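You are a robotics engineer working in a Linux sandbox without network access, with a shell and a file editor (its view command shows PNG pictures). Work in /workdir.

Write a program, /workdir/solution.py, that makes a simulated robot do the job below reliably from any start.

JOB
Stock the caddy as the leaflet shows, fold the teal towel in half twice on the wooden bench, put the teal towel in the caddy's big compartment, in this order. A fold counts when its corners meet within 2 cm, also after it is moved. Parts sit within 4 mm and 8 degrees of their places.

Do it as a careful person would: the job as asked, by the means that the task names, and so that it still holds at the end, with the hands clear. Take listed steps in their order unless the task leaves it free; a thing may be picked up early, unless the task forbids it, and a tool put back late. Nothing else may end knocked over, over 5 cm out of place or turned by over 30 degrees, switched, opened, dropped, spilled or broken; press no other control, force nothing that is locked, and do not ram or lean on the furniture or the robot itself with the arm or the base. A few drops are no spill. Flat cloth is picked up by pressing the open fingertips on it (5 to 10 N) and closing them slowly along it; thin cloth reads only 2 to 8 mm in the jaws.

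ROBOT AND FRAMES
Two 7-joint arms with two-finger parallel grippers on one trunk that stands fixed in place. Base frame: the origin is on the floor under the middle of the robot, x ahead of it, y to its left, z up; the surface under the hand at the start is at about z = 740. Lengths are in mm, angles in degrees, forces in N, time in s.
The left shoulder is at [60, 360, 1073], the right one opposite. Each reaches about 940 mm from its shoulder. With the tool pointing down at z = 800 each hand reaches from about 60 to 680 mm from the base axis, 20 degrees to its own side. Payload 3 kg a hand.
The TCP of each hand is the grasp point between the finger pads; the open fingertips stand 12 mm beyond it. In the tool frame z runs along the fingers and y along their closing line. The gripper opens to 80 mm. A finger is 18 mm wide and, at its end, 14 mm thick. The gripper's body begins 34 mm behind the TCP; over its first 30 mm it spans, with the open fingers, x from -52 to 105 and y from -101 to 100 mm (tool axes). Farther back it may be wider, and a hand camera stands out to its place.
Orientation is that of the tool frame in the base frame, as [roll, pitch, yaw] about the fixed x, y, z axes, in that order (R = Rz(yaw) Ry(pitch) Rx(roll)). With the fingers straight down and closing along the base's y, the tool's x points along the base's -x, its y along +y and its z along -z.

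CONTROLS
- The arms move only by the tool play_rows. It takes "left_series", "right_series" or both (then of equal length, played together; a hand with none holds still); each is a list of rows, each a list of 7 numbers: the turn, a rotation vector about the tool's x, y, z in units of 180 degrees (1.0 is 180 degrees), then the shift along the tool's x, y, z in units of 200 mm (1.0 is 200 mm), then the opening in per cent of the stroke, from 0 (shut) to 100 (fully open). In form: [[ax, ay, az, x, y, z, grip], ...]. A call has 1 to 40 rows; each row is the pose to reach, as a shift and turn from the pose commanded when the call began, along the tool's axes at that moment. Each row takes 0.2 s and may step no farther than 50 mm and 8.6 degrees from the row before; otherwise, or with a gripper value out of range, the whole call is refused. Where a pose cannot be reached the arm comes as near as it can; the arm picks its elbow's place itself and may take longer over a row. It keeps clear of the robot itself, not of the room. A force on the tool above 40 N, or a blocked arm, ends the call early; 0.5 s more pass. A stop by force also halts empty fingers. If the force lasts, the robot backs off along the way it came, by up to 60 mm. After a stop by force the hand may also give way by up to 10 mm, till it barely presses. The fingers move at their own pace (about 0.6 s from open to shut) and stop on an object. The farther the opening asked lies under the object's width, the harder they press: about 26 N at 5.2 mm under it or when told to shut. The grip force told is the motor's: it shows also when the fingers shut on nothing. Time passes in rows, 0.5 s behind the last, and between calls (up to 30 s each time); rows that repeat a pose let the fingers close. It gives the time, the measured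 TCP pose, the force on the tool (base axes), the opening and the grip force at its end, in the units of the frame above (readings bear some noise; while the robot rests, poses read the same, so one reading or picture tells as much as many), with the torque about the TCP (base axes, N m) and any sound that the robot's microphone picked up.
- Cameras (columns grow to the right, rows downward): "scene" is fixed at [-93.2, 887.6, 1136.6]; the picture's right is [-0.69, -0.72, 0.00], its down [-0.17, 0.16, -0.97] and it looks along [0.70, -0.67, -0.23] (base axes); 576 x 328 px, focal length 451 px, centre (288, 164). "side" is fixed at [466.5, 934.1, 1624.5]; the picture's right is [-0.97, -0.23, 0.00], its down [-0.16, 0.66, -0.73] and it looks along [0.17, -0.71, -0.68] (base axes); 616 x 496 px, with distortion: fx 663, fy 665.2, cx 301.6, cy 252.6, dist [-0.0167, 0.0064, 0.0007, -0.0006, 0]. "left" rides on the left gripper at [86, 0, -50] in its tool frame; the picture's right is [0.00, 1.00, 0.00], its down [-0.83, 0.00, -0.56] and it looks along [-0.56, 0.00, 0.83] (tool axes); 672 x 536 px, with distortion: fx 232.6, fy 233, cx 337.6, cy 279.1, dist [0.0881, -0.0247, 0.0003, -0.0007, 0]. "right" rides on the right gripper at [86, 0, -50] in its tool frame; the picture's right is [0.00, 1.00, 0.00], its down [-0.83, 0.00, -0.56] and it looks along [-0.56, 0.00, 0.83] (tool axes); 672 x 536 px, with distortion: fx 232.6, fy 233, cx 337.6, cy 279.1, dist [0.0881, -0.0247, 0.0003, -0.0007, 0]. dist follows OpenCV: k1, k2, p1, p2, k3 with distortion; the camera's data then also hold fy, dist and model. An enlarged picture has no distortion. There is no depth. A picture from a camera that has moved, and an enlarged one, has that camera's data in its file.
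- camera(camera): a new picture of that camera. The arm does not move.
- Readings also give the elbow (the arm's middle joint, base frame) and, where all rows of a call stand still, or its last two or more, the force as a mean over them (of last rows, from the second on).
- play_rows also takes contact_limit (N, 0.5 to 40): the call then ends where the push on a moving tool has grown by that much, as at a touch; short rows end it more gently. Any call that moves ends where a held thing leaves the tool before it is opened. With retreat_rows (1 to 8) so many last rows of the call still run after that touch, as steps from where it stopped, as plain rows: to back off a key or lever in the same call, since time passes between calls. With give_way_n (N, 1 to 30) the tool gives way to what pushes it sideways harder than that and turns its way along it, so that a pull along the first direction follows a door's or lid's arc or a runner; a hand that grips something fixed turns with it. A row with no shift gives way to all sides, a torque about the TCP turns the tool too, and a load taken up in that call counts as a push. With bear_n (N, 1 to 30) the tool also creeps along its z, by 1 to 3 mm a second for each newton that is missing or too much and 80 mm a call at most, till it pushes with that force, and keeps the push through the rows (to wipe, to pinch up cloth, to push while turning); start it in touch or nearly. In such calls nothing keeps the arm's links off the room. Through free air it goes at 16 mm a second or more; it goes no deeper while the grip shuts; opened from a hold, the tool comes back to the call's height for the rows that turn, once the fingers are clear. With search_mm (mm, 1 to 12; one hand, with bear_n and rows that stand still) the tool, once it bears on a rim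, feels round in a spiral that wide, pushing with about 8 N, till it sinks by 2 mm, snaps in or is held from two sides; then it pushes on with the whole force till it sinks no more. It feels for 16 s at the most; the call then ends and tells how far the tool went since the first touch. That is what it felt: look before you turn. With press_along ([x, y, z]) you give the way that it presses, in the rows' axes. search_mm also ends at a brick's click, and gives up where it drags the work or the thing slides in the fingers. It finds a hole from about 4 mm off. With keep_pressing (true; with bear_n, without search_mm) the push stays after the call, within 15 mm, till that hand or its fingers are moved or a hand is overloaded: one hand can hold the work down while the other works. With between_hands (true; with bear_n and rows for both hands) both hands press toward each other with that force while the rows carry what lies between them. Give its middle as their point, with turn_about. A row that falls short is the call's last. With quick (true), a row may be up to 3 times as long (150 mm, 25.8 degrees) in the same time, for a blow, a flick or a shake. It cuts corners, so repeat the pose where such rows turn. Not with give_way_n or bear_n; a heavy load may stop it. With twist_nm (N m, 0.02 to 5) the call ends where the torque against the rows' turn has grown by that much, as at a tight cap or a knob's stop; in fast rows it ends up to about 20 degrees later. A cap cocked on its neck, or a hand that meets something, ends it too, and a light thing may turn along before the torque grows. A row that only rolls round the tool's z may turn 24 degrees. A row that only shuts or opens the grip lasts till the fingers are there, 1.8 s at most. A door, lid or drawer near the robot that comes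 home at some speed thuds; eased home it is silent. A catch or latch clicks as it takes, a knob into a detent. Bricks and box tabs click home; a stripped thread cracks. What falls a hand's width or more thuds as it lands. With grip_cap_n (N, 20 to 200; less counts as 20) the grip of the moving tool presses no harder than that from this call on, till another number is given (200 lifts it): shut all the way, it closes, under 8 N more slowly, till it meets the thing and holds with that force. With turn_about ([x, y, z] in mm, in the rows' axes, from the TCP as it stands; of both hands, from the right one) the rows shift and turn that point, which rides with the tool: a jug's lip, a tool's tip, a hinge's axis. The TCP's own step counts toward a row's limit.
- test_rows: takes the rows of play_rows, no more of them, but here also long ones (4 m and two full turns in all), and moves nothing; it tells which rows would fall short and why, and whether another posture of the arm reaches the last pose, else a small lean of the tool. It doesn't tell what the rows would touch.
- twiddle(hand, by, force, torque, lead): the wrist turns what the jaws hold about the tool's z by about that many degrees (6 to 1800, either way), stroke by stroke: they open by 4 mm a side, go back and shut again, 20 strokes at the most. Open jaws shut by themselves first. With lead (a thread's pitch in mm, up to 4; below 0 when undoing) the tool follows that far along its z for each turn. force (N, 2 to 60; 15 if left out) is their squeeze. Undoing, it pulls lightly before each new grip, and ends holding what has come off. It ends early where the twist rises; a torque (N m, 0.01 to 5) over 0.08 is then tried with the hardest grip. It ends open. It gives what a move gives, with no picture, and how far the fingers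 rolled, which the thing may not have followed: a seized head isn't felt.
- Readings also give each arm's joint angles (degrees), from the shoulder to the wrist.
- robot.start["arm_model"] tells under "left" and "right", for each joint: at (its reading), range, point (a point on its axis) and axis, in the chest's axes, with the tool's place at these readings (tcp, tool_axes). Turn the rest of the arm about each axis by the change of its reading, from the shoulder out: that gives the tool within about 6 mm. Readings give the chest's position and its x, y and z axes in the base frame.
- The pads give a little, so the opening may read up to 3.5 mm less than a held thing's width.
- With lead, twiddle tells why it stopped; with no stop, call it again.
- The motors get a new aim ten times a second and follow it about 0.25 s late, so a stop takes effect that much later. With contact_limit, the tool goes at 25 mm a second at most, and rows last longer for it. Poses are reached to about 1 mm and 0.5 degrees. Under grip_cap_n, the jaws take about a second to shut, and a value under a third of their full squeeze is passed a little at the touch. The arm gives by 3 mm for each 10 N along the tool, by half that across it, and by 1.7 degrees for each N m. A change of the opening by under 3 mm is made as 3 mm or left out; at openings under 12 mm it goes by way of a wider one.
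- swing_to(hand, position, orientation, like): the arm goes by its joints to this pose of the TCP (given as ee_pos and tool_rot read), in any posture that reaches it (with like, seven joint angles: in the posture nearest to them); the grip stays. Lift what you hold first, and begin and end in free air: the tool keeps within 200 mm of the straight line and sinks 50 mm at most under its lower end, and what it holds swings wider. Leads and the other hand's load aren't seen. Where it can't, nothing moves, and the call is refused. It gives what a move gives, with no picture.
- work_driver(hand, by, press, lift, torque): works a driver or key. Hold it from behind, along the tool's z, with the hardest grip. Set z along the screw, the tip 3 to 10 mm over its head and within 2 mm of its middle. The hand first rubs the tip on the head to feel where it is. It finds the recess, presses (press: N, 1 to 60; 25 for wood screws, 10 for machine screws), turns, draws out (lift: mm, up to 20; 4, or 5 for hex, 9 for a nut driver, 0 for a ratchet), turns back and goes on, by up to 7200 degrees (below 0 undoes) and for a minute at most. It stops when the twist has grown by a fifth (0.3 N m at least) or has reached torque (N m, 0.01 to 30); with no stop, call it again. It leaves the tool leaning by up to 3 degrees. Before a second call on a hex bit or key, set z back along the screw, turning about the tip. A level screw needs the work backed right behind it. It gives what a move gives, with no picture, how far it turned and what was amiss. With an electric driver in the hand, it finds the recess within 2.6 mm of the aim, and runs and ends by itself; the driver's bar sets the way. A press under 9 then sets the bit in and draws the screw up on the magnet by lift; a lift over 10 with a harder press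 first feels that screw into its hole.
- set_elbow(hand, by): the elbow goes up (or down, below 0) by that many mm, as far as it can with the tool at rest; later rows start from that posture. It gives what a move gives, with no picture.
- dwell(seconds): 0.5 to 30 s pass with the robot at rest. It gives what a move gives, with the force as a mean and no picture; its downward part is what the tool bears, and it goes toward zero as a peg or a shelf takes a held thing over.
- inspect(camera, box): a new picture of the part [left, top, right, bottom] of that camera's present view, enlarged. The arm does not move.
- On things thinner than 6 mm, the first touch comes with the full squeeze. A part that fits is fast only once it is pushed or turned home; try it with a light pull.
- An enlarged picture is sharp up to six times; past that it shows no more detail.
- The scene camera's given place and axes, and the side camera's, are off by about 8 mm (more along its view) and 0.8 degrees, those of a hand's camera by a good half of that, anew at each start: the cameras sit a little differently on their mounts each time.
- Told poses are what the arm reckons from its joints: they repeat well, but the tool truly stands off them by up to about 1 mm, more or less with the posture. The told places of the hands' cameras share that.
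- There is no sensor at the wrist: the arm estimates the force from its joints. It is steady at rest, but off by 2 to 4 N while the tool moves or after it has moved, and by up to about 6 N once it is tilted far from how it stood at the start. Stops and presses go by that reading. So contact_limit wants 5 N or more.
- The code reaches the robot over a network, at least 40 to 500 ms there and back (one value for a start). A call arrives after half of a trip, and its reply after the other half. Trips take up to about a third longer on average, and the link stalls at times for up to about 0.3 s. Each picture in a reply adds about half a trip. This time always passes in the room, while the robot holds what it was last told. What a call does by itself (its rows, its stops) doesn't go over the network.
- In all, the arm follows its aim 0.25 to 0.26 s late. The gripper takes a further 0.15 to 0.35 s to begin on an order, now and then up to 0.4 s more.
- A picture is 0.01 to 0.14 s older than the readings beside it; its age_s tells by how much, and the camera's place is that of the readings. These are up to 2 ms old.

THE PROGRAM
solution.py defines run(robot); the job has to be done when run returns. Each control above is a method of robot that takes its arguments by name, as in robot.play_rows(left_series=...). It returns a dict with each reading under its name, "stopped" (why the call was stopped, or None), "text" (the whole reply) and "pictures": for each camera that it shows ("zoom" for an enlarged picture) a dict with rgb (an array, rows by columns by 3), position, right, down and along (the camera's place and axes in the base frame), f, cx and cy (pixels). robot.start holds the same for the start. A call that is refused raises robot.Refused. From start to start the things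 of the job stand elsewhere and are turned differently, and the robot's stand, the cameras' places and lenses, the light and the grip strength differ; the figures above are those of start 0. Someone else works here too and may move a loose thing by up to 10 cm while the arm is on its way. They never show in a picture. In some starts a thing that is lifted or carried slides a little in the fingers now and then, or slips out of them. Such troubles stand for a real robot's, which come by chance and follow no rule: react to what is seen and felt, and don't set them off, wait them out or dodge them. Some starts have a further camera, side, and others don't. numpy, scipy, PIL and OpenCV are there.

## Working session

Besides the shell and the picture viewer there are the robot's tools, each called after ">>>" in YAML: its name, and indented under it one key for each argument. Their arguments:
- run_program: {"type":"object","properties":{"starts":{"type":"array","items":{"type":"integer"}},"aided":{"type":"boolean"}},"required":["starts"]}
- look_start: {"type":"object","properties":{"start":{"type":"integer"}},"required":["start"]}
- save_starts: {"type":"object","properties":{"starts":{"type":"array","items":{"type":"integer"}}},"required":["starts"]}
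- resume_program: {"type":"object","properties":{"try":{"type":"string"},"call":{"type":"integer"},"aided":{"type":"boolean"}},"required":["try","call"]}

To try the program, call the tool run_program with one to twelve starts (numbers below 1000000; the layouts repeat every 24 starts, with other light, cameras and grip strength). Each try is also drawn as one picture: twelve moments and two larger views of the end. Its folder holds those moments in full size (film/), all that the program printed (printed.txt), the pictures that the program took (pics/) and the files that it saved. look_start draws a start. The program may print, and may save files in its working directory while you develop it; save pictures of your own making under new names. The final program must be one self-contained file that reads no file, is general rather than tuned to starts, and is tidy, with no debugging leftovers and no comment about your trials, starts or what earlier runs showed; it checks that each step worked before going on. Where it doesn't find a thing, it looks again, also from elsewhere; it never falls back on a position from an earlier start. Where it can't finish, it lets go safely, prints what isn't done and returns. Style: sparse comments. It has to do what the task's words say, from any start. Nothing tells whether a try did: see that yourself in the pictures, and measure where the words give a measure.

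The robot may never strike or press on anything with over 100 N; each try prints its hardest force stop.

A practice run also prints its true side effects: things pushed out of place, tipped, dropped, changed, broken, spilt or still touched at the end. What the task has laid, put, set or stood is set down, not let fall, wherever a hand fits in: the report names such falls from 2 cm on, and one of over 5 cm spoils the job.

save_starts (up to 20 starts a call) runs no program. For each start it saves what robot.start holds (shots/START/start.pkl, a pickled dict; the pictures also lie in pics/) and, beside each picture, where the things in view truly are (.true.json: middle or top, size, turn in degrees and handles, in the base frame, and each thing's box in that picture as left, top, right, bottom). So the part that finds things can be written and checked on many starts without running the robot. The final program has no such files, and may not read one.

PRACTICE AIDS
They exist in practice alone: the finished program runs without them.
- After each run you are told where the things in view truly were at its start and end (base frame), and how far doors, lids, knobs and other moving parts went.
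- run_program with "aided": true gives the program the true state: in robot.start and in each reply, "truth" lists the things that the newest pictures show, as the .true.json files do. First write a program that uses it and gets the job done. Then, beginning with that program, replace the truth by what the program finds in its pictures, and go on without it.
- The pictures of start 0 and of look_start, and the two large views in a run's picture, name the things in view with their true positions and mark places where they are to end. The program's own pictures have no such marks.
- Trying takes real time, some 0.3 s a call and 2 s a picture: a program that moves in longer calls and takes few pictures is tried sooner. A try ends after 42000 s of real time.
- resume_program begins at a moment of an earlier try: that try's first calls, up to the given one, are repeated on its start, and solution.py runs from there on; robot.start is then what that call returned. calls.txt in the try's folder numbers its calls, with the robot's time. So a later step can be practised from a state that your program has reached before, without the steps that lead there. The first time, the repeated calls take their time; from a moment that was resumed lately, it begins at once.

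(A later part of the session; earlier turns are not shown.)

```bash
cd /workdir && cat src/d_find.py src/e_room.py
```

```text
# ---------------------------------------------------------------- fitting shapes to pictures

# hue from, hue to, saturation from, saturation to
COLOURS = dict(red=(-10, 9, 125, 255), orange=(14, 33, 130, 255), yellow=(41, 66, 105, 255),
               green=(110, 150, 70, 255), blue=(200, 240, 70, 255), purple=(258, 302, 42, 160),
               pink=(-65, 6, 20, 118))
TONES = dict(red=(1, 0, 0), orange=(1, 0.3, 0), yellow=(1, 1, 0), green=(0, 1, 0), blue=(-0.2, 0.3, 1),
             purple=(0.7, 0.3, 1), pink=(1, 0.7, 0.8))


def showing(view, colour):
    hue, saturation, value = cv2.split(cv2.cvtColor(cv2.GaussianBlur(view.rgb, (0, 0), 0.7), cv2.COLOR_RGB2HSV_FULL))
    first, last, pale, deep = COLOURS[colour]
    fits = (hue * (360 / 256) - first) % 360 <= last - first
    glare = (colour == "pink") & (value > 247) & (saturation < 28)
    return np.maximum(fits & (saturation >= pale) & (saturation <= deep) & (value > 45), 0.5 * glare).astype(np.float32)


def arc(middle, radius, a=(1, 0, 0), b=(0, 1, 0), half=180.0):
    t = np.radians(np.linspace(-half, half, 6 + int(radius * half / 80)))
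    return middle + radius * (np.outer(np.cos(t), a) + np.outer(np.sin(t), b))


def stroke(a, b, step):
    return np.linspace(a, b, 2 + int(dist(a, b) / step))


def shift(way, step, count):
    return np.r_[np.multiply(way, step), 0, 0, 0], count


def swivel(axis, step, count):
    return np.r_[0, 0, 0, np.multiply(axis, step)], count


def marks(edges):
    """An edge is a line and the change of colour toward its left, or None where any change will do."""
    points = np.vstack([line for line, _ in edges])
    ahead = np.vstack([np.gradient(line, axis=0) for line, _ in edges])
    tones = np.vstack([np.tile(np.zeros(3) if tone is None else unit(tone), (len(line), 1)) for line, tone in edges])
    return points, ahead, tones, np.ones(len(points))


def seek(view, edges, pivot, moves):
    """Tries so many steps of each move either way and lays the marks of these edges on the picture's.

    Returns the pivot's new place, the turn about it, and how clearly the edges stand out there."""
    points, ahead, tones, weights = edges
    seen = view.shows(points)
    if seen.sum() < 12:
        return pivot, np.eye(3), 0.0
    points, ahead, tones, weights = points[seen], ahead[seen], tones[seen].astype(np.float32), weights[seen]
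    uv = view.project(points)
    along = view.project(points + 0.1 * ahead) - uv
    along = (along / np.maximum(np.linalg.norm(along, axis=1, keepdims=True), 1e-9)).astype(np.float32)
    steps, counts = np.array([m[0] for m in moves]), [m[1] for m in moves]
    pixels_per_step = np.linalg.norm(steps[0, :3]) * view.f[0] / dist(pivot, view.eye)

    def scores(tries, slopes):
        turns = Rotation.from_rotvec(tries[:, 3:], degrees=True).as_matrix()
        q = view.project((points - pivot) @ turns.transpose(0, 2, 1) + (pivot + tries[:, :3])[:, None])
        du, dv = (cv2.remap(s, q.astype(np.float32), None, cv2.INTER_LINEAR) for s in slopes)
        change = du * along[:, 1:] - dv * along[:, :1]
        size = np.where(tones.any(1), (change * tones).sum(2), np.linalg.norm(change, axis=2))
        return np.sqrt(np.maximum(size, 0)) @ weights

    best = np.zeros(6)
    for scale in (1, 0.45, 0.2, 0.08):
        slopes = view.slopes(max(0.6, 0.4 * scale * pixels_per_step))
        grid = np.stack(np.meshgrid(*[np.arange(-n, n + 1) for n in counts]), -1).reshape(-1, len(moves))
        tries = best + scale * grid @ steps
        best, counts = tries[scores(tries, slopes).argmax()], [2] * len(moves)
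    astray = [np.r_[view.axes[:, :2] @ toward(angle) * 7, 0, 0, 0] for angle in range(0, 360, 30)]
    fit, *others = scores(best + np.array([np.zeros(6), *astray]), slopes)
    return pivot + best[:3], Rotation.from_rotvec(best[3:], degrees=True).as_matrix(), float(fit / max(np.median(others), 1e-6))


# ---------------------------------------------------------------- the bench

def bench_corner(view, rough=None):
    """The near right corner of the bench top, or None."""
    if rough is None:
        red, _, blue = cv2.split(cv2.GaussianBlur(view.rgb.astype(np.float32), (0, 0), 1.5))
        wood = ((red > 80) & (red - blue > 0.08 * (red + blue))).astype(np.float32)
        plan = Plan((300, -900), (900, -100), 3.0)
        line = plan.outline(plan.draw(view, wood, BENCH_Z) > 0.5)
        if line is None or cv2.contourArea(line.astype(np.float32)) < 30000:
            return None
        rough = np.percentile(line, 5, axis=0)
    corner = at(rough, BENCH_Z)
    edges = [(stroke(corner + (0, 5, 0), corner + (0, 330, 0), 5)[::-1], (1, 0.7, 0.3)),
             (stroke(corner + (5, 0, 0), corner + (330, 0, 0), 5), (1, 0.7, 0.3))]
    corner, _, clarity = seek(view, marks(edges), corner, [shift((1, 0, 0), 2, 8), shift((0, 1, 0), 2, 8)])
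    return corner[:2] if clarity > 1.5 else None


# ---------------------------------------------------------------- the caddy

# along the caddy, across it, height of the top, inner and outer radius
SOCKETS = dict(red=(-45, 107, 785, 7.1, 11.5), yellow=(0, 107, 785, 7.1, 11.5), green=(45, 107, 785, 7.1, 11.5),
               blue=(-108, 107, 785, 19, 23), orange=(108, 107, 785, 19, 23),
               purple=(108, 20, 762, 22, 26), pink=(108, -76, 762, 22, 26))
WALLS = [((-143.7, -133.6), (143.7, -133.6)), ((143.7, -133.6), (143.7, 133.6)), ((143.7, 133.6), (-143.7, 133.6)),
         ((-143.7, 133.6), (-143.7, -133.6)), ((-143.7, 77.8), (143.7, 77.8)), ((73.6, -133.6), (73.6, 77.8))]
FLOOR_Z, WALL_Z, FUNNEL = 744.0, 774.0, 2.0


class Caddy:
    def __init__(self, xy, yaw):
        self.xy, self.yaw = np.array(xy[:2], float), float(yaw)

    def point(self, along, across, z):
        return at(self.xy + along * toward(self.yaw) + across * toward(self.yaw + 90), z)

    def socket(self, colour):
        return self.point(*SOCKETS[colour][:3])

    def compartment(self):
        return self.point(-35, -28, FLOOR_Z)[:2]

    def mouth(self, colour):
        inner, outer = SOCKETS[colour][3:]
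        return [(arc(self.socket(colour) - FUNNEL * UP, inner)[::-1], TONES[colour]),
                (arc(self.socket(colour), outer), TONES[colour])]

    def walls(self, aside=0.0):
        return [stroke(*[self.point(*(end + aside * leftward(unit(np.subtract(b, a)))), WALL_Z) for end in (a, b)], 11)
                for a, b in WALLS]

    def fitted(self, view, step=1.5, count=4):
        edges = [edge for colour in SOCKETS for edge in self.mouth(colour)]
        edges += [(line, (-1, -1, -1)) for line in self.walls(1.25)]
        edges += [(line, None if i < 4 else (1, 1, 1)) for i, line in enumerate(self.walls(-1.25))]
        moves = [shift((1, 0, 0), step, count), shift((0, 1, 0), step, count), swivel(UP, step / 2.2, count)]
        middle, turn, clarity = seek(view, marks(edges), self.point(0, 0, WALL_Z), moves)
        return Caddy(middle, self.yaw + heading(turn[:, 0])), clarity

    def aim(self, view, colour, taken):
        """A socket's mouth as a near view shows it, from its own rim and those of its free neighbours."""
        near = [c for c in SOCKETS if c not in taken and dist(self.socket(c), self.socket(colour)) < 100]
        edges = [edge for c in near + [colour] for edge in self.mouth(c)]
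        moves = [shift(way, 0.8, 3) for way in np.eye(3)] + [swivel(UP, 0.4, 2)]
        middle, _, clarity = seek(view, marks(edges), self.socket(colour), moves)
        return middle, clarity


def spot_caddy(view):
    """Where the sockets' colours make the caddy's pattern, or None."""
    plan = Plan((350, -550), (1200, 700), 3.0)
    signs = {}
    for colour, (_, _, z, _, radius) in SOCKETS.items():
        share = cv2.GaussianBlur(plan.draw(view, showing(view, colour), z - 4), (0, 0), radius / 4)
        signs[colour] = np.sqrt(np.maximum(share, 0))
    best = 0, None
    for yaw in range(0, 360, 3):
        offsets = {c: np.round(Caddy((0, 0), yaw).socket(c)[:2] / plan.pitch).astype(int) for c in SOCKETS}
        votes = sum(np.roll(signs[c], -offsets[c], (0, 1)) for c in SOCKETS)
        peak = np.unravel_index(votes.argmax(), votes.shape)
        if votes[peak] > best[0]:
            best = votes[peak], Caddy(plan.xy[peak], yaw)
    note("caddy votes", best[0])
    return best[1].fitted(view, 2.5, 6)[0] if best[0] > 3 else None


def socket_marks(view, caddy, step):
    rough = caddy.fitted(view, step, 5)[0]
    moves = [shift((1, 0, 0), step / 2, 5), shift((0, 1, 0), step / 2, 5)]
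    fits = {c: seek(view, marks(rough.mouth(c)), rough.socket(c), moves) for c in SOCKETS if view.shows(rough.socket(c), 25)}
    return [(view, colour, view.project(middle)) for colour, (middle, _, clarity) in fits.items() if clarity > 1.5]


def find_mount(views, caddy):
    """The camera's mounting error that makes all views agree on the sockets, and their usual miss in pixels."""
    usual = np.array([5, 5, 5, 0.5, 0.5, 0.5])

    def misses(x):
        for view in views:
            view.remount(x[:6] * usual)
        guess = Caddy(x[6:8], x[8])
        return np.concatenate([view.project(guess.socket(colour)) - uv for view, colour, uv in found] + [0.2 * x[:6]])

    x = np.r_[np.zeros(6), caddy.xy, caddy.yaw]
    for step in (2.5, 1.0):
        found = [mark for view in views for mark in socket_marks(view, Caddy(x[6:8], x[8]), step)]
        if len(found) < 4 * len(views):
            return np.zeros(6), caddy, np.inf
        for scale in (3.0, 0.4):
            x = least_squares(misses, x, loss="cauchy", f_scale=scale).x
        miss = float(np.percentile(np.abs(misses(x)), 85))
    note("marks", len(found))
    return x[:6] * usual, Caddy(x[6:8], x[8]), miss


# ---------------------------------------------------------------- brushes, bottles and jars

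@dataclass
class Kind:
    """A round part; heights count along its axis from the end that goes into the socket."""
    name: str
    profile: list   # height, radius
    sides: list     # radius, from, to
    rims: list      # radius, height, facing up (1) or down (-1), brighter above (1) or below (-1)
    painted: list   # radius, from, to
    held_at: float
    width: float
    opening: float


BRUSH = Kind("brush", [(0, 4.7), (2, 6.25), (102, 6.25), (103, 7.5), (108, 8.3)],
             [(6.25, 4, 101), (8.3, 107, 121), (10.5, 135, 148), (5, 154, 154)],
             [(4.7, 0, -1, 0), (6.25, 102, 0, -1), (8.5, 121, 0, 1)], [(6.25, 4, 98)], 79, 12.5, 24)
BOTTLE = Kind("bottle", [(0, 16), (2, 17.8), (83, 17.8), (94, 11), (106, 11), (107, 7.5), (122, 7.5)],
              [(17.8, 2, 83), (11, 95, 106), (7.5, 107, 122)],
              [(17.8, 0, -1, 0), (17.8, 80, 0, 0), (11, 93, 0, 0), (11, 106, 1, 0), (7.5, 122, 1, 0)],
              [(17.8, 34, 44), (16, 85, 88)], 102, 22, 38)
JAR = Kind("jar", [(0, 19.5), (2, 20.7), (36, 20.7), (37, 22), (48, 22)],
           [(20.7, 2, 35), (22, 37, 48)], [(20.7, 0, -1, 0), (22, 36, 0, 0), (22, 48, 1, 0)],
           [(22, 38, 46)], 43, 44, 56)
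KINDS = dict(red=BRUSH, yellow=BRUSH, green=BRUSH, blue=BOTTLE, orange=BOTTLE, purple=JAR, pink=JAR)


class Part:
    def __init__(self, colour, foot, axis=UP):
        self.colour, self.kind = colour, KINDS[colour]
        self.foot, self.axis = np.array(foot, float), unit(axis)
        self.upright = self.axis[2] > 0.7

    def point(self, height):
        return self.foot + height * self.axis

    def lines(self, eye):
        off = eye - self.foot
        level = off @ self.axis
        a = unit(off - level * self.axis)
        b = np.cross(self.axis, a)
        half = lambda radius: np.arccos(min(radius / max(off @ a, 1e-6), 1))
        lines = [arc(self.point(h), r, a, b, 180 if facing * (level - h) > 0 else np.degrees(half(r)) + 1)
                 for r, h, facing, _ in self.kind.rims]
        for r, low, high in self.kind.sides:
            if high > low and off @ a > 1.3 * r:
                for side in (1, -1):
                    out = r * (a * np.cos(half(r)) + side * b * np.sin(half(r)))
                    lines.append(stroke(self.point(low) + out, self.point(high) + out, 3))
        return lines

    def fitted(self, view, moves):
        pivot = self.point(self.kind.held_at)
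        tones = [sign * (np.array(TONES[self.colour]) + 0.3) if sign else None for *_, sign in self.kind.rims]
        middle, turn, clarity = seek(view, marks(list(zip_longest(self.lines(view.eye), tones))), pivot, moves)
        return self.carried(To(pivot, np.eye(3)), To(middle, turn)), clarity

    def settled(self, view, step=1.5, count=5):
        """Fitted as something that rests on a level surface."""
        moves = [shift((1, 0, 0), step, count), shift((0, 1, 0), step, count)]
        return self.fitted(view, moves + [swivel(UP, step, 4)] * (not self.upright))

    def carried(self, start, end):
        turn = end.R @ start.R.T
        return Part(self.colour, end.p + turn @ (self.foot - start.p), turn @ self.axis)

    def ferrule_ahead(self, view):
        """This brush, or the same handle the other way round, whichever ends in the black ferrule."""
        ways = self, Part(self.colour, self.point(102), -self.axis)
        return min(ways, key=lambda way: view.sample(view.rgb, stroke(way.point(107), way.point(116), 2)[None]).mean())

    def paint(self, view, mask, feet):
        """For each of these places of the foot, how well the part's colour fills its shape and stops beside it."""
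        sight = unit(feet.mean(0) - view.eye)
        b = unit(np.cross(self.axis, sight))
        a = np.cross(self.axis, b)
        spots = [(h, r) for r, low, high in self.kind.painted for h in np.linspace(low, high, 2 + int(high - low) // 9)]
        inner = [h * self.axis + r * (k * b + np.sqrt(1 - k * k) * a) for h, r in spots for k in (-0.7, 0, 0.7)]
        outer = [h * self.axis + (r + 5) * k * b for h, r in spots for k in (-1, 1)]
        if self.kind is JAR and sight @ self.axis < -0.3:
            inner, outer = np.vstack([inner, arc(48 * self.axis, 16, a, b)[::6]]), arc(48 * self.axis, 28, -a, b, 100)
        inner, outer = (view.sample(mask, feet[:, None] + np.array(points)) for points in (inner, outer))
        return inner.mean(1) - (outer > 0.6).mean(1)

    def likeness(self, view, mask=None):
        return float(self.paint(view, showing(view, self.colour) if mask is None else mask, self.foot[None])[0])

    def cloud(self):
        a = unit(np.cross(self.axis, (0.6, 0.8, 0.01)))
        b = np.cross(self.axis, a)
        widest = lambda height: max(r for r, _, high in self.kind.sides if high >= height)
        return np.vstack([arc(self.point(h), widest(h) if self.upright else r, a, b)[::3]
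                          for r, low, high in self.kind.sides for h in np.arange(high, max(low, 25) - 1, -14)])


class Held:
    """A part in the jaws, with the edges that it showed when they closed; all in the tool's axes."""

    def __init__(self, part, view, pose, width):
        self.camera, self.width = view.seen_from(pose), width
        view, part = self.bare(view, pose), part.carried(pose, TOOL)
        centred = Part(part.colour, part.foot * (1, 0, 1), part.axis * (1, 0, 1))
        self.part = centred.fitted(view, [shift((0, 1, 0), 0.5, 2)])[0]
        self.edges = self.imprint(view)

    def bare(self, view, pose):
        view = view.seen_from(pose)
        for box in finger_boxes(self.width):
            view.cover(box[:3] + CUBE * (box[3:] + 1))
        return view

    def imprint(self, view):
        part = self.part
        heights, radii = np.array(part.kind.profile).T
        du, dv = view.slopes(1.2)
        strongest = (du * du + dv * dv).argmax(2)[..., None]
        slope = np.concatenate([np.take_along_axis(s, strongest, 2) for s in (du, dv)], 2)
        v, u = np.nonzero(cv2.Canny(*cv2.split((slope * 64).astype(np.int16)), 130, 260, L2gradient=True))
        rays = view.rays(np.column_stack([u, v]))
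        ahead = np.abs(rays[:, 1]) < 0.45
        u, v = u[ahead], v[ahead]
        along = view.eye + rays[ahead, None] * np.arange(40, 190, 0.5)[:, None]
        h = (along - part.foot) @ part.axis
        gap = np.linalg.norm(along - part.foot - h[..., None] * part.axis, axis=2) - np.interp(h, heights, radii)
        gap = np.maximum(gap, np.maximum(-h, h - heights[-1]))
        keep = np.flatnonzero(gap.min(1) < 1.8)
        keep = keep[::len(keep) // 700 + 1]
        u, v, gap = u[keep], v[keep], gap[keep]
        normal = slope[v, u] / np.linalg.norm(slope[v, u], axis=1, keepdims=True)
        tones = du[v, u] * normal[:, :1] + dv[v, u] * normal[:, 1:]
        tones *= ((gap.min(1) < -1.8) / np.linalg.norm(tones, axis=1))[:, None]
        lengthwise = np.abs(normal[:, 0]) > 0.7
        weights = np.where(lengthwise, lengthwise.mean(), 1 - lengthwise.mean()) ** -0.6
        return along[keep, np.maximum(gap, 0).argmin(1)], normal[:, ::-1] * (-1, 1) @ view.axes[:, :2].T, tones, weights

    def follow(self, view, sunk=-99.0):
        """The part as it sits now, in the base frame: it may have slid or swung between the pads."""
        R = view.axes @ self.camera.axes.T
        pose = To(view.eye - R @ self.camera.eye, R)
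        view = self.bare(view, pose)
        edges = [column[(self.edges[0] - self.part.foot) @ self.part.axis > sunk + 5] for column in self.edges]
        pivot = edges[0].mean(0)
        sight = unit((pivot - view.eye) * (1, 0, 1))
        moves = [shift(np.cross(sight, (0, 1, 0)), 1.2, 15), shift(sight, 2.5, 7), swivel((0, 1, 0), 2.5, 8), shift((0, 1, 0), 0.5, 0)]
        middle, turn, clarity = seek(view, edges, pivot, moves)
        part = self.part.carried(To(pivot, np.eye(3)), To(middle, turn))
        note("follow", part.foot - self.part.foot, "swing", np.degrees(np.cross(self.part.axis, part.axis)[1]), "clar", clarity * 10)
        dump(held=self.part.carried(TOOL, pose), fine=part.carried(TOOL, pose), view=view, now=pose, edges=self.edges)
        if dist(part.foot, self.part.foot) < 2 and part.axis @ self.part.axis > 0.999:
            part = self.part
        elif sunk < 0:
            points, ahead, tones, weights = self.edges
            self.part, self.edges = part, ((points - pivot) @ turn.T + middle, ahead @ turn.T, tones, weights)
        return part.carried(TOOL, pose)


def spot_part(view, colour, caddy, plan):
    """The likeliest place of a loose part in this view, standing or lying, or None."""
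    mask = showing(view, colour)
    socket = np.vstack([arc(at(caddy.socket(colour), z), SOCKETS[colour][4] + 7) for z in (FLOOR_Z, SOCKETS[colour][2])])
    if view.shows(socket, -150).all():
        cv2.fillConvexPoly(mask, cv2.convexHull(view.project(socket).astype(np.int32)), 0)
    kind = KINDS[colour]
    radius, low, high = kind.painted[-1]
    poses = [(UP, FLOOR_Z - (kind is BOTTLE))] * (kind is not BRUSH)
    poses += [(at(toward(a), 0), BENCH_Z + max(kind.sides[0][0] + 2, 18)) for a in range(0, 360, 10)]
    near = cv2.dilate(mask, np.ones((5, 5), np.uint8))
    standing, lying = [], []
    for axis, z in poses:
        middle = axis * (low + high) / 2
        spots = plan.xy[plan.draw(view, near, z + middle[2]) > 0.7]
        spots = spots[::len(spots) // 1500 + 1]
        feet = np.column_stack([spots - middle[:2], np.full(len(spots), z)])
        if len(feet):
            scores = Part(colour, feet[0], axis).paint(view, mask, feet)
            for _ in range(3 if axis[2] else 1):
                best = scores.argmax()
                (standing if axis[2] else lying).append((scores[best], Part(colour, feet[best], axis)))
                scores[np.linalg.norm(feet - feet[best], axis=1) < 12] = -1
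    lying = sorted(lying, key=lambda f: -f[0])[:3]
    if kind is BRUSH:
        lying = [(score, part.ferrule_ahead(view)) for score, part in lying]
    fits = [part.settled(view, 2.0) for score, part in standing + lying if score > 0.4]
    fits = [(clarity + part.likeness(view, mask) + 0.4 * part.upright, part) for part, clarity in fits]
    score, part = max(fits, key=lambda f: f[0], default=(0, None))
    note("spotted", colour, score * 10)
    return part if score > 2.25 else None


# ---------------------------------------------------------------- room for the hand

# middle and half size of the boxes that make up the hand, in the tool's axes
HAND_BOXES = np.array([(0, 0, -73, 25, 101, 37), (-40, 0, -66, 12, 18, 19), (91, 0, -66, 18, 18, 18),
                       (50, 0, -85, 30, 8, 16), (0, 0, -200, 44, 44, 90), (0, 65, -130, 35, 30, 20)], float)
FINGER_BOXES = np.array([(0, 7, 3, 9, 7, 9), (0, 10, -12, 10, 8, 6), (0, 14, -27, 12, 9, 9)], float)
CUBE = np.array([(x, y, z) for x in (-1, 1) for y in (-1, 1) for z in (-1, 1)])
AMPLE = 14.0


def finger_boxes(opening):
    finger = FINGER_BOXES + (0, opening / 2, 0, 0, 0, 0)
    return np.vstack([finger, finger * (1, -1, 1, 1, 1, 1)])


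def clearance(hand, p, R, joint, opening, cloud):
    """How near the hand, and the forearm that ends at `joint`, come to these points or to the bench."""
    boxes = np.vstack([HAND_BOXES, finger_boxes(opening)])
    beyond = np.abs(((cloud - p) @ R)[:, None] - boxes[:, :3]) - boxes[:, 3:]
    hand_gap = (np.linalg.norm(np.maximum(beyond, 0), axis=2) + np.minimum(beyond.max(2), 0)).min()
    bench_gap = (p[2] + HAND_BOXES[:, :3] @ R[2] - HAND_BOXES[:, 3:] @ np.abs(R[2])).min() - FLOOR_Z - 3
    arm = unit(SHOULDER[hand] - joint)
    nearest = joint + np.outer(np.clip((cloud - joint) @ arm, 0, 400), arm)
    return min(hand_gap, bench_gap, np.linalg.norm(cloud - nearest, axis=1).min() - 65, joint[2] - 65 - FLOOR_Z)


def backing(R):
    """A hand that comes from the side backs off before it rises."""
    return -32 * R[:, 2] * (R[2, 2] > -0.55)


def merit(hand, p, R, opening, cloud):
    """The lesser of room and ease, up to what is ample; below 0 where the pose won't do."""
    ease, joint = posture(hand, p, R)
    if ease < -3:
        return -99.0
    shifts = [share * backing(R) for share in (0, 0.5, 1)] if backing(R).any() else [0]
    return min(ease, AMPLE - 2, *[clearance(hand, p + s, R, joint + s, opening, cloud) for s in shifts]) + ease / 7


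def poses_at(hand, point, tilt, opening, cloud, offset=np.zeros(3)):
    """The hand's poses with this tilt that bring `offset` (tool's axes) to a point, with their merits, the best first."""
    near = cloud[np.linalg.norm(cloud - point, axis=1) < np.where(cloud[:, 2] > 800, 450, 240)]
    near = near if len(near) else cloud
    yaws = bearing(hand, point) + np.arange(-207, 118, 9) * (1 if hand == LEFT else -1)
    poses = [To(point - R @ offset, R) for R in (tool(yaw, tilt) for yaw in yaws)]
    rated = [(merit(hand, pose.p, pose.R, opening, near), pose) for pose in poses if slack(hand, pose.p, pose.R) > -15]
    return sorted([r for r in rated if r[0] > -2], key=lambda r: -r[0])


class Room:
    """What is known to stand on the bench."""

    def __init__(self, corner, caddy):
        self.corner, self.caddy, self.parts = corner, caddy, {}
        self.leaflet = np.array([at(caddy.xy + (205 + 0.58 * z, y), BENCH_Z + z)
                                 for z in range(0, 270, 24) for y in range(-216, 217, 24)])
        self.plan = Plan(corner + 5, (caddy.xy[0] + 260, corner[1] + 1235), 3.0)
        self.stocked = []

    def seated(self, colour):
        return Part(colour, at(self.caddy.socket(colour), FLOOR_Z))

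    def cloud(self, without=None):
        sockets = [arc(self.caddy.socket(c), SOCKETS[c][4])[::3] for c in SOCKETS]
        parts = [self.seated(c) if c in self.stocked else self.parts[c] for c in {*self.parts, *self.stocked} - {without}]
        return np.vstack([self.leaflet, *self.caddy.walls(), *sockets, *[part.cloud() for part in parts]])
```

```bash
cd /workdir && cat src/f_stock.py src/h_run.py
```

```text
# ---------------------------------------------------------------- stocking

LEAFLET_STEPS = (("red", "yellow", "green"), ("blue", "orange"), ("purple", "pink"))
PARKED = {LEFT: To((400, 560, 1050), tool(0)), RIGHT: To((400, -560, 1050), tool(0))}
OVER_ALL_Z = 912.0
OTHER = {LEFT: RIGHT, RIGHT: LEFT}


def tilts_for(part):
    if part.upright:
        return 0, 15, -15, 30, -30, 42, -42, 52, -52
    return (62,) if part.kind is BRUSH else (62, -62)


def in_tool(colour, tilt):
    """A part as it lies in the jaws, where this tilt of the hand stands it upright."""
    axis = tool(0, tilt)[2]
    return Part(colour, -KINDS[colour].held_at * axis, axis)


def placings(hand, room, part, foot):
    """Poses from which to let go of a part (told in the tool's axes) at its place, the best first."""
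    cloud, found = room.cloud(part.colour), []
    tilt = np.degrees(np.arctan2(-part.axis[0], -part.axis[2]))
    for early in (0, 5, 10):
        poses = poses_at(hand, foot + early * UP, tilt, part.kind.opening, cloud, part.foot)
        found += [(score - early / 4 - abs(tilt) / 40, pose) for score, pose in poses]
        if poses and poses[0][0] > AMPLE - 4:
            break
    return sorted(found, key=lambda f: -f[0])


def graspings(hand, room, part, tilt):
    p = part.point(part.kind.held_at)
    if part.upright:
        return poses_at(hand, p, tilt, part.kind.opening, room.cloud(part.colour))
    R = tool(heading(part.axis), tilt - 90) if tilt > 0 else tool(heading(-part.axis), tilt + 90)
    return [(AMPLE, To(p + 4.5 * UP, R))] * int(slack(hand, p, R) > 0)


def stocking_order(caddy):
    """The leaflet's steps; within a step, the farthest socket first."""
    return [c for step in LEAFLET_STEPS for c in sorted(step, key=lambda c: -dist(caddy.socket(c), SHOULDER[LEFT]))]


def outlook(room, caddy):
    """The merit of the hardest placing if the caddy stood there."""
    trial, worst = Room(room.corner, room.caddy), AMPLE
    trial.caddy, trial.parts = caddy, room.parts
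    for colour in stocking_order(caddy):
        best, foot = -9.0, trial.seated(colour).foot
        hands = (LEFT,) if KINDS[colour] is BRUSH else (LEFT, RIGHT)
        for hand, tilt in [(h, t) for h in hands for t in tilts_for(room.parts[colour])]:
            if best < min(worst, 6):
                best = max([best] + [score for score, _ in placings(hand, trial, in_tool(colour, tilt), foot)[:1]])
        worst = min(worst, best)
        trial.stocked.append(colour)
    return worst


def leeway(pose):
    return [To(pose.p - 8 * UP), To(pose.p + backing(pose.R)), To(pose.p + 60 * UP)]


def transfer(hands, room, hand, part, foot, failed, to_beat=-9):
    """The merit and the grasp of the best way to a place that the arm can go, or None."""
    options = []
    for tilt in tilts_for(part):
        places = placings(hand, room, in_tool(part.colour, tilt), foot)
        grasps = graspings(hand, room, part, tilt) if places else []
        cost = abs(tilt) / 15 + 4 * sum(abs(tilt - t) < 8 for t in failed)
        options += [(min(g + 2, p, 10) + (g + p) / 20 - cost, min(g + 2, p), grasp, place)
                    for g, grasp in grasps[:6:2] for p, place in places[:14] if min(g + 2, p) > to_beat]
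    if options:
        make_way(hands, hand)
    height, refused = OVER_ALL_Z + part.kind.held_at, []
    for _, score, grasp, place in sorted(options, key=lambda o: -o[0]):
        if len(refused) > 25:
            break
        if grasp in refused or place in refused:
            continue
        there = route(hand, hands.now(hand), grasp, height)
        if not hands.can(hand, there):
            refused.append(grasp)
        elif not hands.can(hand, there + route(hand, grasp, place, height) + leeway(place)):
            refused.append(place)
        else:
            note("transfer", hand, part.colour, score, "refused", len(refused), "grasp", yaw_and_tilt(hand, grasp.p, grasp.R), "place", yaw_and_tilt(hand, place.p, place.R), place.p[2] - foot[2] - part.kind.held_at)
            return score, grasp
    return None


def make_way(hands, hand):
    other = OTHER[hand]
    if dist(hands.p(other), PARKED[other].p) > 30:
        hands.travel(other, PARKED[other], 1020)


def find_caddy(hands, hand, near):
    for far, turn, tilt in ((330, 0, -15), (400, 30, 0), (400, -30, 0)):
        hands.travel(hand, viewpoint(hand, at(near, WALL_Z), far, turn, tilt, 1020), 1020)
        view = hands.look(hand)
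        caddy = spot_caddy(view)
        if caddy is not None:
            caddy, clarity = caddy.fitted(view)
            if clarity > 1.5:
                return caddy
    raise Failed("the caddy is not to be seen")


def find_parts(hands, room, wanted):
    """Looks over the bench till these parts are found, and notes all loose ones on the way."""
    make_way(hands, LEFT)
    missing = set(wanted)
    for offset, turn in (((70, 310), 0), ((90, 420), -30), ((40, 250), 40), ((0, 20), 0), ((-90, 170), -40), ((0, -230), 0)):
        hands.travel(LEFT, viewpoint(LEFT, at(room.caddy.xy + offset, 760), 350, turn, -15, 1000), 1000)
        hands.set_grip(LEFT, OPEN)
        view = hands.look(LEFT)
        for colour in set(KINDS) - set(room.stocked):
            part = spot_part(view, colour, room.caddy, room.plan)
            if part is not None:
                room.parts[colour] = part
                missing.discard(colour)
        if not missing:
            return
    raise Failed("not found: " + ", ".join(f"the {c} {KINDS[c].name}" for c in missing))


def pick(hands, hand, part, grasp):
    """Closes the fingers on a part; returns it as held, or None."""
    kind = part.kind
    hands.travel(hand, To(grasp.p + 80 * UP, grasp.R, kind.opening), OVER_ALL_Z + kind.held_at)
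    view = hands.look(hand)
    seen, clarity = part.settled(view, 2.0)
    if kind is BRUSH:
        lower = Part(part.colour, part.foot + (part.foot - view.eye) * 0.06, part.axis)
        lower, sure = lower.settled(view, 2.0)
        note("lower", lower.foot, sure * 10)
        if sure > clarity + 0.15:
            seen, clarity = lower, sure
    note("before grasp", seen.foot, seen.foot - part.foot, "clarity", clarity * 10, "like", seen.likeness(view) * 10)
    if clarity < 1.35 or seen.likeness(view) < (0.25 if clarity > 1.7 else 0.4):
        return None
    p = grasp.p + seen.point(kind.held_at) - part.point(kind.held_at)
    R = grasp.R if part.upright else about("z", heading(seen.axis) - heading(part.axis)) @ grasp.R
    hands.go(hand, To(p + 32 * UP, R), step=25)
    path = [To(p)] if part.upright else [To(p + 6 * UP), *[To(grip=kind.width + 1)] * 3, To(p)]
    hands.go(hand, *path, step=10, contact_limit=8)
    if hands.p(hand)[2] < p[2] + 7 and abs(hands.set_grip(hand, 0) - kind.width + 1) < 4:
        note("holds", hands.width(hand), hands.p(hand) - p)
        return Held(seen, hands.look(hand), hands.now(hand), hands.width(hand))
    note("MISSED", hands.width(hand), hands.p(hand) - p)
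    let_go(hands, hand, kind)
    return None


def let_go(hands, hand, kind):
    hands.set_grip(hand, kind.opening)
    now = hands.now(hand)
    hands.go(hand, To(now.p + backing(now.R) * (now.R[2, 0] < 0)), step=12)
    hands.go(hand, To(hands.p(hand) + 70 * UP), step=20)


def holding(hands, hand, kind):
    return hands.width(hand) > min(kind.width, 16) - 5


def hover(hands, room, hand, part, foot, height, shunned):
    """Brings the held part upright to a height over its place; returns how early it is to be let go, or None."""
    now = hands.now(hand)
    near = dist(part.foot[:2], foot[:2]) < 45
    options = [(score - near * turn_between(now.R, pose.R) / 9, pose)
               for score, pose in placings(hand, room, part.carried(now, TOOL), foot)
               if all(turn_between(pose.R, R) > 12 for R in shunned)]
    for _, place in sorted(options, key=lambda o: -o[0])[:12]:
        lowered = part.carried(now, place).foot[2] - foot[2]
        end = To(place.p + (height - lowered) * UP, place.R)
        short = near and turn_between(now.R, place.R) < 25
        path = [end] if short else route(hand, now, end, OVER_ALL_Z + part.kind.held_at)
        if hands.can(hand, path + leeway(place)):
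            note("hover", yaw_and_tilt(hand, place.p, place.R), "early", lowered, "merit", _)
            return None if hands.go(hand, *path, step=15 if short else 36) else lowered
    return None


def lower(hands, hand, part, mouth, depth):
    """Lowers the held part's foot through a mouth; returns how deep it got and whether it met anything."""
    p = hands.p(hand) + mouth - part.foot
    hands.go(hand, To(p + 10 * UP), step=10)
    met = hands.go(hand, To(p - depth * UP), step=5, contact_limit=7)
    note("sunk", p[2] - hands.p(hand)[2], "of", depth, hands.read[hand + "_ft_force"], hands.read[hand + "_joint angles"])
    return p[2] - hands.p(hand)[2], met


def put_in(hands, room, hand, held):
    """Lowers the held part into its socket; tells whether it is in."""
    colour, kind = held.part.colour, held.part.kind
    depth = SOCKETS[colour][2] - FLOOR_Z
    part, early, shunned, nudges = held.part.carried(TOOL, hands.now(hand)), None, [], [0, 0, 3, -3]
    for _ in range(8):
        if early is None:
            early = hover(hands, room, hand, part, room.seated(colour).foot, depth + 28, shunned)
        if early is None or not nudges or not holding(hands, hand, kind):
            return False
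        view, now = hands.look(hand), hands.now(hand)
        part = held.follow(view)
        caddy = room.caddy.fitted(view)[0]
        mouth, sure = caddy.aim(view, colour, room.stocked)
        note("caddy", caddy.xy - room.caddy.xy, caddy.yaw - room.caddy.yaw, "aim", mouth - caddy.socket(colour), sure * 10, "miss", mouth - part.foot)
        if sure < 1.6:
            room.caddy, early = find_caddy(hands, hand, room.caddy.xy), None
            part = part.carried(now, hands.now(hand))
            continue
        room.caddy = caddy
        if part.axis[2] < np.cos(np.radians(3)):
            early = hover(hands, room, hand, part, room.seated(colour).foot, depth + 28, shunned)
            part = part.carried(now, hands.now(hand))
            if early is None:
                return False
        mouth = at(mouth + nudges.pop(0) * np.cross(hands.R(hand)[:, 1], UP), FLOOR_Z + depth)
        sunk, met = lower(hands, hand, part, mouth, depth - early - 1)
        if sunk > max(depth - 19, 5.5) and holding(hands, hand, kind):
            part = held.follow(hands.look(hand), sunk)
            note("verify", part.point(sunk) - mouth)
            if dist(part.point(sunk)[:2], mouth[:2]) < 9:
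                return True
        now = hands.now(hand)
        part = held.part.carried(TOOL, now)
        hands.go(hand, To(now.p + (sunk + 28) * UP), step=10)
        if not met and sunk < depth - early - 4:
            shunned.append(now.R)
            part, early = part.carried(now, hands.now(hand)), None
    return False


def put_down(hands, room, hand, held, foot):
    """Stands the held part on a level place; tells whether it got there."""
    part = held.part.carried(TOOL, hands.now(hand))
    for height in (45, 25):
        if hover(hands, room, hand, part, foot, height, []) is None or not holding(hands, hand, part.kind):
            return False
        now = hands.now(hand)
        part = held.follow(hands.look(hand))
        if part.axis[2] > np.cos(np.radians(4)):
            break
    lower(hands, hand, part.carried(now, hands.now(hand)), foot, 4)
    return True


def in_place(view, room, colour):
    seated = room.seated(colour)
    seen, clarity = seated.settled(view, 1.0)
    note("in place?", colour, seen.foot - seated.foot, clarity * 10, seen.likeness(view) * 10)
    return seen.likeness(view) > 0.25 and dist(seen.foot, seated.foot) < (9 if seen.kind is BRUSH else 4)


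def relay_spot(room):
    """The place in the big compartment that both hands reach most easily."""
    spots = [room.caddy.point(u, v, FLOOR_Z) for u in (-80, -35, 10) for v in (-75, -28, 15)]
    return min(spots, key=lambda p: max(dist(p, shoulder) for shoulder in SHOULDER.values()))


def choose_move(hands, room, part, failed):
    """Which hand takes the part where: (hand, grasp, a place on the way or None for the socket)."""
    foot = room.seated(part.colour).foot
    left = transfer(hands, room, LEFT, part, foot, failed)
    to_beat = -2 if left is None else left[0] + 2
    if to_beat < 4 and part.upright:
        right = transfer(hands, room, RIGHT, part, foot, failed, to_beat)
        if right is not None:
            return RIGHT, right[1], None
        spot = relay_spot(room)
        if transfer(hands, room, RIGHT, Part(part.colour, spot), foot, failed, to_beat) is not None:
            relay = transfer(hands, room, LEFT, part, spot, failed)
            if relay is not None:
                return LEFT, relay[1], spot
    if left is None:
        raise Failed(f"no way to bring the {part.colour} {part.kind.name} to its socket")
    return LEFT, left[1], None


def put_back(hands, hand, kind, grasp):
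    if not hands.go(hand, *route(hand, hands.now(hand), To(grasp.p + 25 * UP, grasp.R), OVER_ALL_Z + kind.held_at), step=30):
        hands.go(hand, To(grasp.p + 4 * UP * (kind is BRUSH)), step=5, contact_limit=6)
        let_go(hands, hand, kind)
    elif holding(hands, hand, kind):
        raise Failed(f"the {kind.name} can't be put back")


def seat(hands, room, colour):
    failed = []
    for _ in range(6):
        part = room.parts[colour]
        hand, grasp, stop = choose_move(hands, room, part, failed)
        make_way(hands, hand)
        held = pick(hands, hand, part, grasp)
        grasp = hands.now(hand)
        if held is not None and stop is not None and put_down(hands, room, hand, held, stop):
            let_go(hands, hand, part.kind)
            room.parts[colour] = Part(colour, stop)
            continue
        if held is not None and stop is None and put_in(hands, room, hand, held):
            let_go(hands, hand, part.kind)
            hands.travel(hand, viewpoint(hand, room.caddy.socket(colour), 270, 0, -15), OVER_ALL_Z + 60)
            view = hands.look(hand)
            room.caddy = room.caddy.fitted(view)[0]
            if in_place(view, room, colour):
                room.stocked.append(colour)
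                return note("STOCKED", colour, hands.read[hand + "_joint angles"])
        elif held is not None and holding(hands, hand, part.kind):
            failed.append(yaw_and_tilt(hand, grasp.p, grasp.R)[1])
            put_back(hands, hand, part.kind, grasp)
        make_way(hands, LEFT)
        room.caddy = find_caddy(hands, LEFT, room.caddy.xy)
        find_parts(hands, room, [colour])
    raise Failed(f"the {colour} {KINDS[colour].name} is not in its socket")


def draw_caddy_near(hands, room):
    """Pulls the caddy a little toward the robot by its wall, where its far sockets are out of reach."""
    caddy = room.caddy
    outlooks = {pull: outlook(room, Caddy(caddy.xy - (pull, 0), caddy.yaw)) for pull in (0, 20, 36)}
    pull = min(p for p, score in outlooks.items() if score > min(max(outlooks.values()) - 1, 3))
    note("outlooks", list(outlooks.values()), "pull", pull)
    if not pull:
        return
    holds = [(caddy.point(-143.7, v, 766), 90) for v in (-80, -28, 25)] + [(caddy.point(u, -133.6, 766), 0) for u in (-90, -35, 20)]
    holds += [(caddy.point(73.6, -28, 766), 90)]
    poses = [To(p, tool(caddy.yaw + way + flip, tilt), 18) for p, way in holds for flip in (0, 180) for tilt in (0, 15, -15, -30, -42)]
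    cloud = room.cloud()
    for pose in sorted(poses, key=lambda w: -merit(LEFT, w.p, w.R, 18, cloud) - 2 * -w.R[2, 2])[:8]:
        end = To(pose.p - (pull, 0, 0))
        if merit(LEFT, pose.p, pose.R, 18, cloud) > 0 and hands.can(LEFT, route(LEFT, hands.now(LEFT), pose, CLEAR_Z) + [end]):
            hands.travel(LEFT, To(pose.p + 60 * UP, pose.R, 18))
            seen, clarity = caddy.fitted(hands.look(LEFT))
            if clarity > 1.5 and dist(seen.xy, caddy.xy) < 4 and not hands.go(LEFT, pose, step=10, contact_limit=8):
                hands.set_grip(LEFT, 0)
                hands.go(LEFT, end, To(), step=6)
                hands.set_grip(LEFT, 18)
            hands.go(LEFT, To(hands.p(LEFT) + 60 * UP), step=15)
            break
    room.caddy = find_caddy(hands, LEFT, caddy.xy)


def stock_caddy(hands, room):
    find_parts(hands, room, KINDS)
    draw_caddy_near(hands, room)
    for colour in stocking_order(room.caddy):
        seat(hands, room, colour)


def get_bearings(hands):
    """Finds the bench and the caddy, and trues both hand cameras on the caddy's sockets."""
    hands.move({RIGHT: [To((560, -380, 1080), tool(0, -10), OPEN)], LEFT: [To((600, 170, 1090), tool(0), OPEN)]})
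    bench_view = hands.look(RIGHT)
    caddy = spot_caddy(hands.look(LEFT)) or find_caddy(hands, LEFT, (740, 50))
    for hand in (RIGHT, LEFT):
        make_way(hands, hand)
        for _ in range(3):
            views = []
            for turn, tilt, far in ((-55, -10, 280), (0, -15, 260), (55, -10, 280), (0, 15, 400)):
                hands.travel(hand, viewpoint(hand, caddy.point(15, 25, WALL_Z), far, turn, tilt))
                views.append(hands.look(hand))
            hands.mount[hand], seen, miss = find_mount(views, caddy)
            note("mount", hands.mount[hand], miss * 100)
            if miss < 0.6:
                caddy = seen
                break
            hands.mount[hand] = np.zeros(6)
            caddy = find_caddy(hands, hand, caddy.xy)
        else:
            raise Failed("the caddy's sockets are not clearly seen")
    bench_view.remount(hands.mount[RIGHT])
    return Room(bench_corner(bench_view), caddy)


# ---------------------------------------------------------------- the job

def stand_down(hands, room):
    """Sets down whatever a hand still holds, and lifts both hands clear."""
    for hand in SHOULDER:
        if room is not None and hands.grip[hand] == 0 and hands.width(hand) > 0.8:
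            over_bench = np.maximum(hands.p(hand)[:2], room.corner + 60)
            hands.go(hand, To(at(over_bench, hands.p(hand)[2])), step=20)
            hands.go(hand, To(at(over_bench, BENCH_Z + 20)), step=5, contact_limit=7)
            hands.set_grip(hand, min(hands.width(hand) + 16, OPEN))
        hands.rise(hand, 1000, step=25)


def run(robot):
    hands, room = Hands(robot), None
    steps = [("the caddy is not stocked", stock_caddy), ("the towel is not folded and put away", fold_and_stow),
             ("the towel does not lie well in the big compartment", check_towel)]
    try:
        room = get_bearings(hands)
        while steps:
            steps[0][1](hands, room)
            steps.pop(0)
        print("Done: the caddy is stocked, and the towel lies folded in its big compartment.")
    except (Failed, robot.Refused) as reason:
        print(f"Not done: {'; '.join(text for text, _ in steps[:2])} ({reason}).")
    try:
        stand_down(hands, room)
    except robot.Refused as reason:
        print(f"The hands could not be lifted clear ({reason}).")
```

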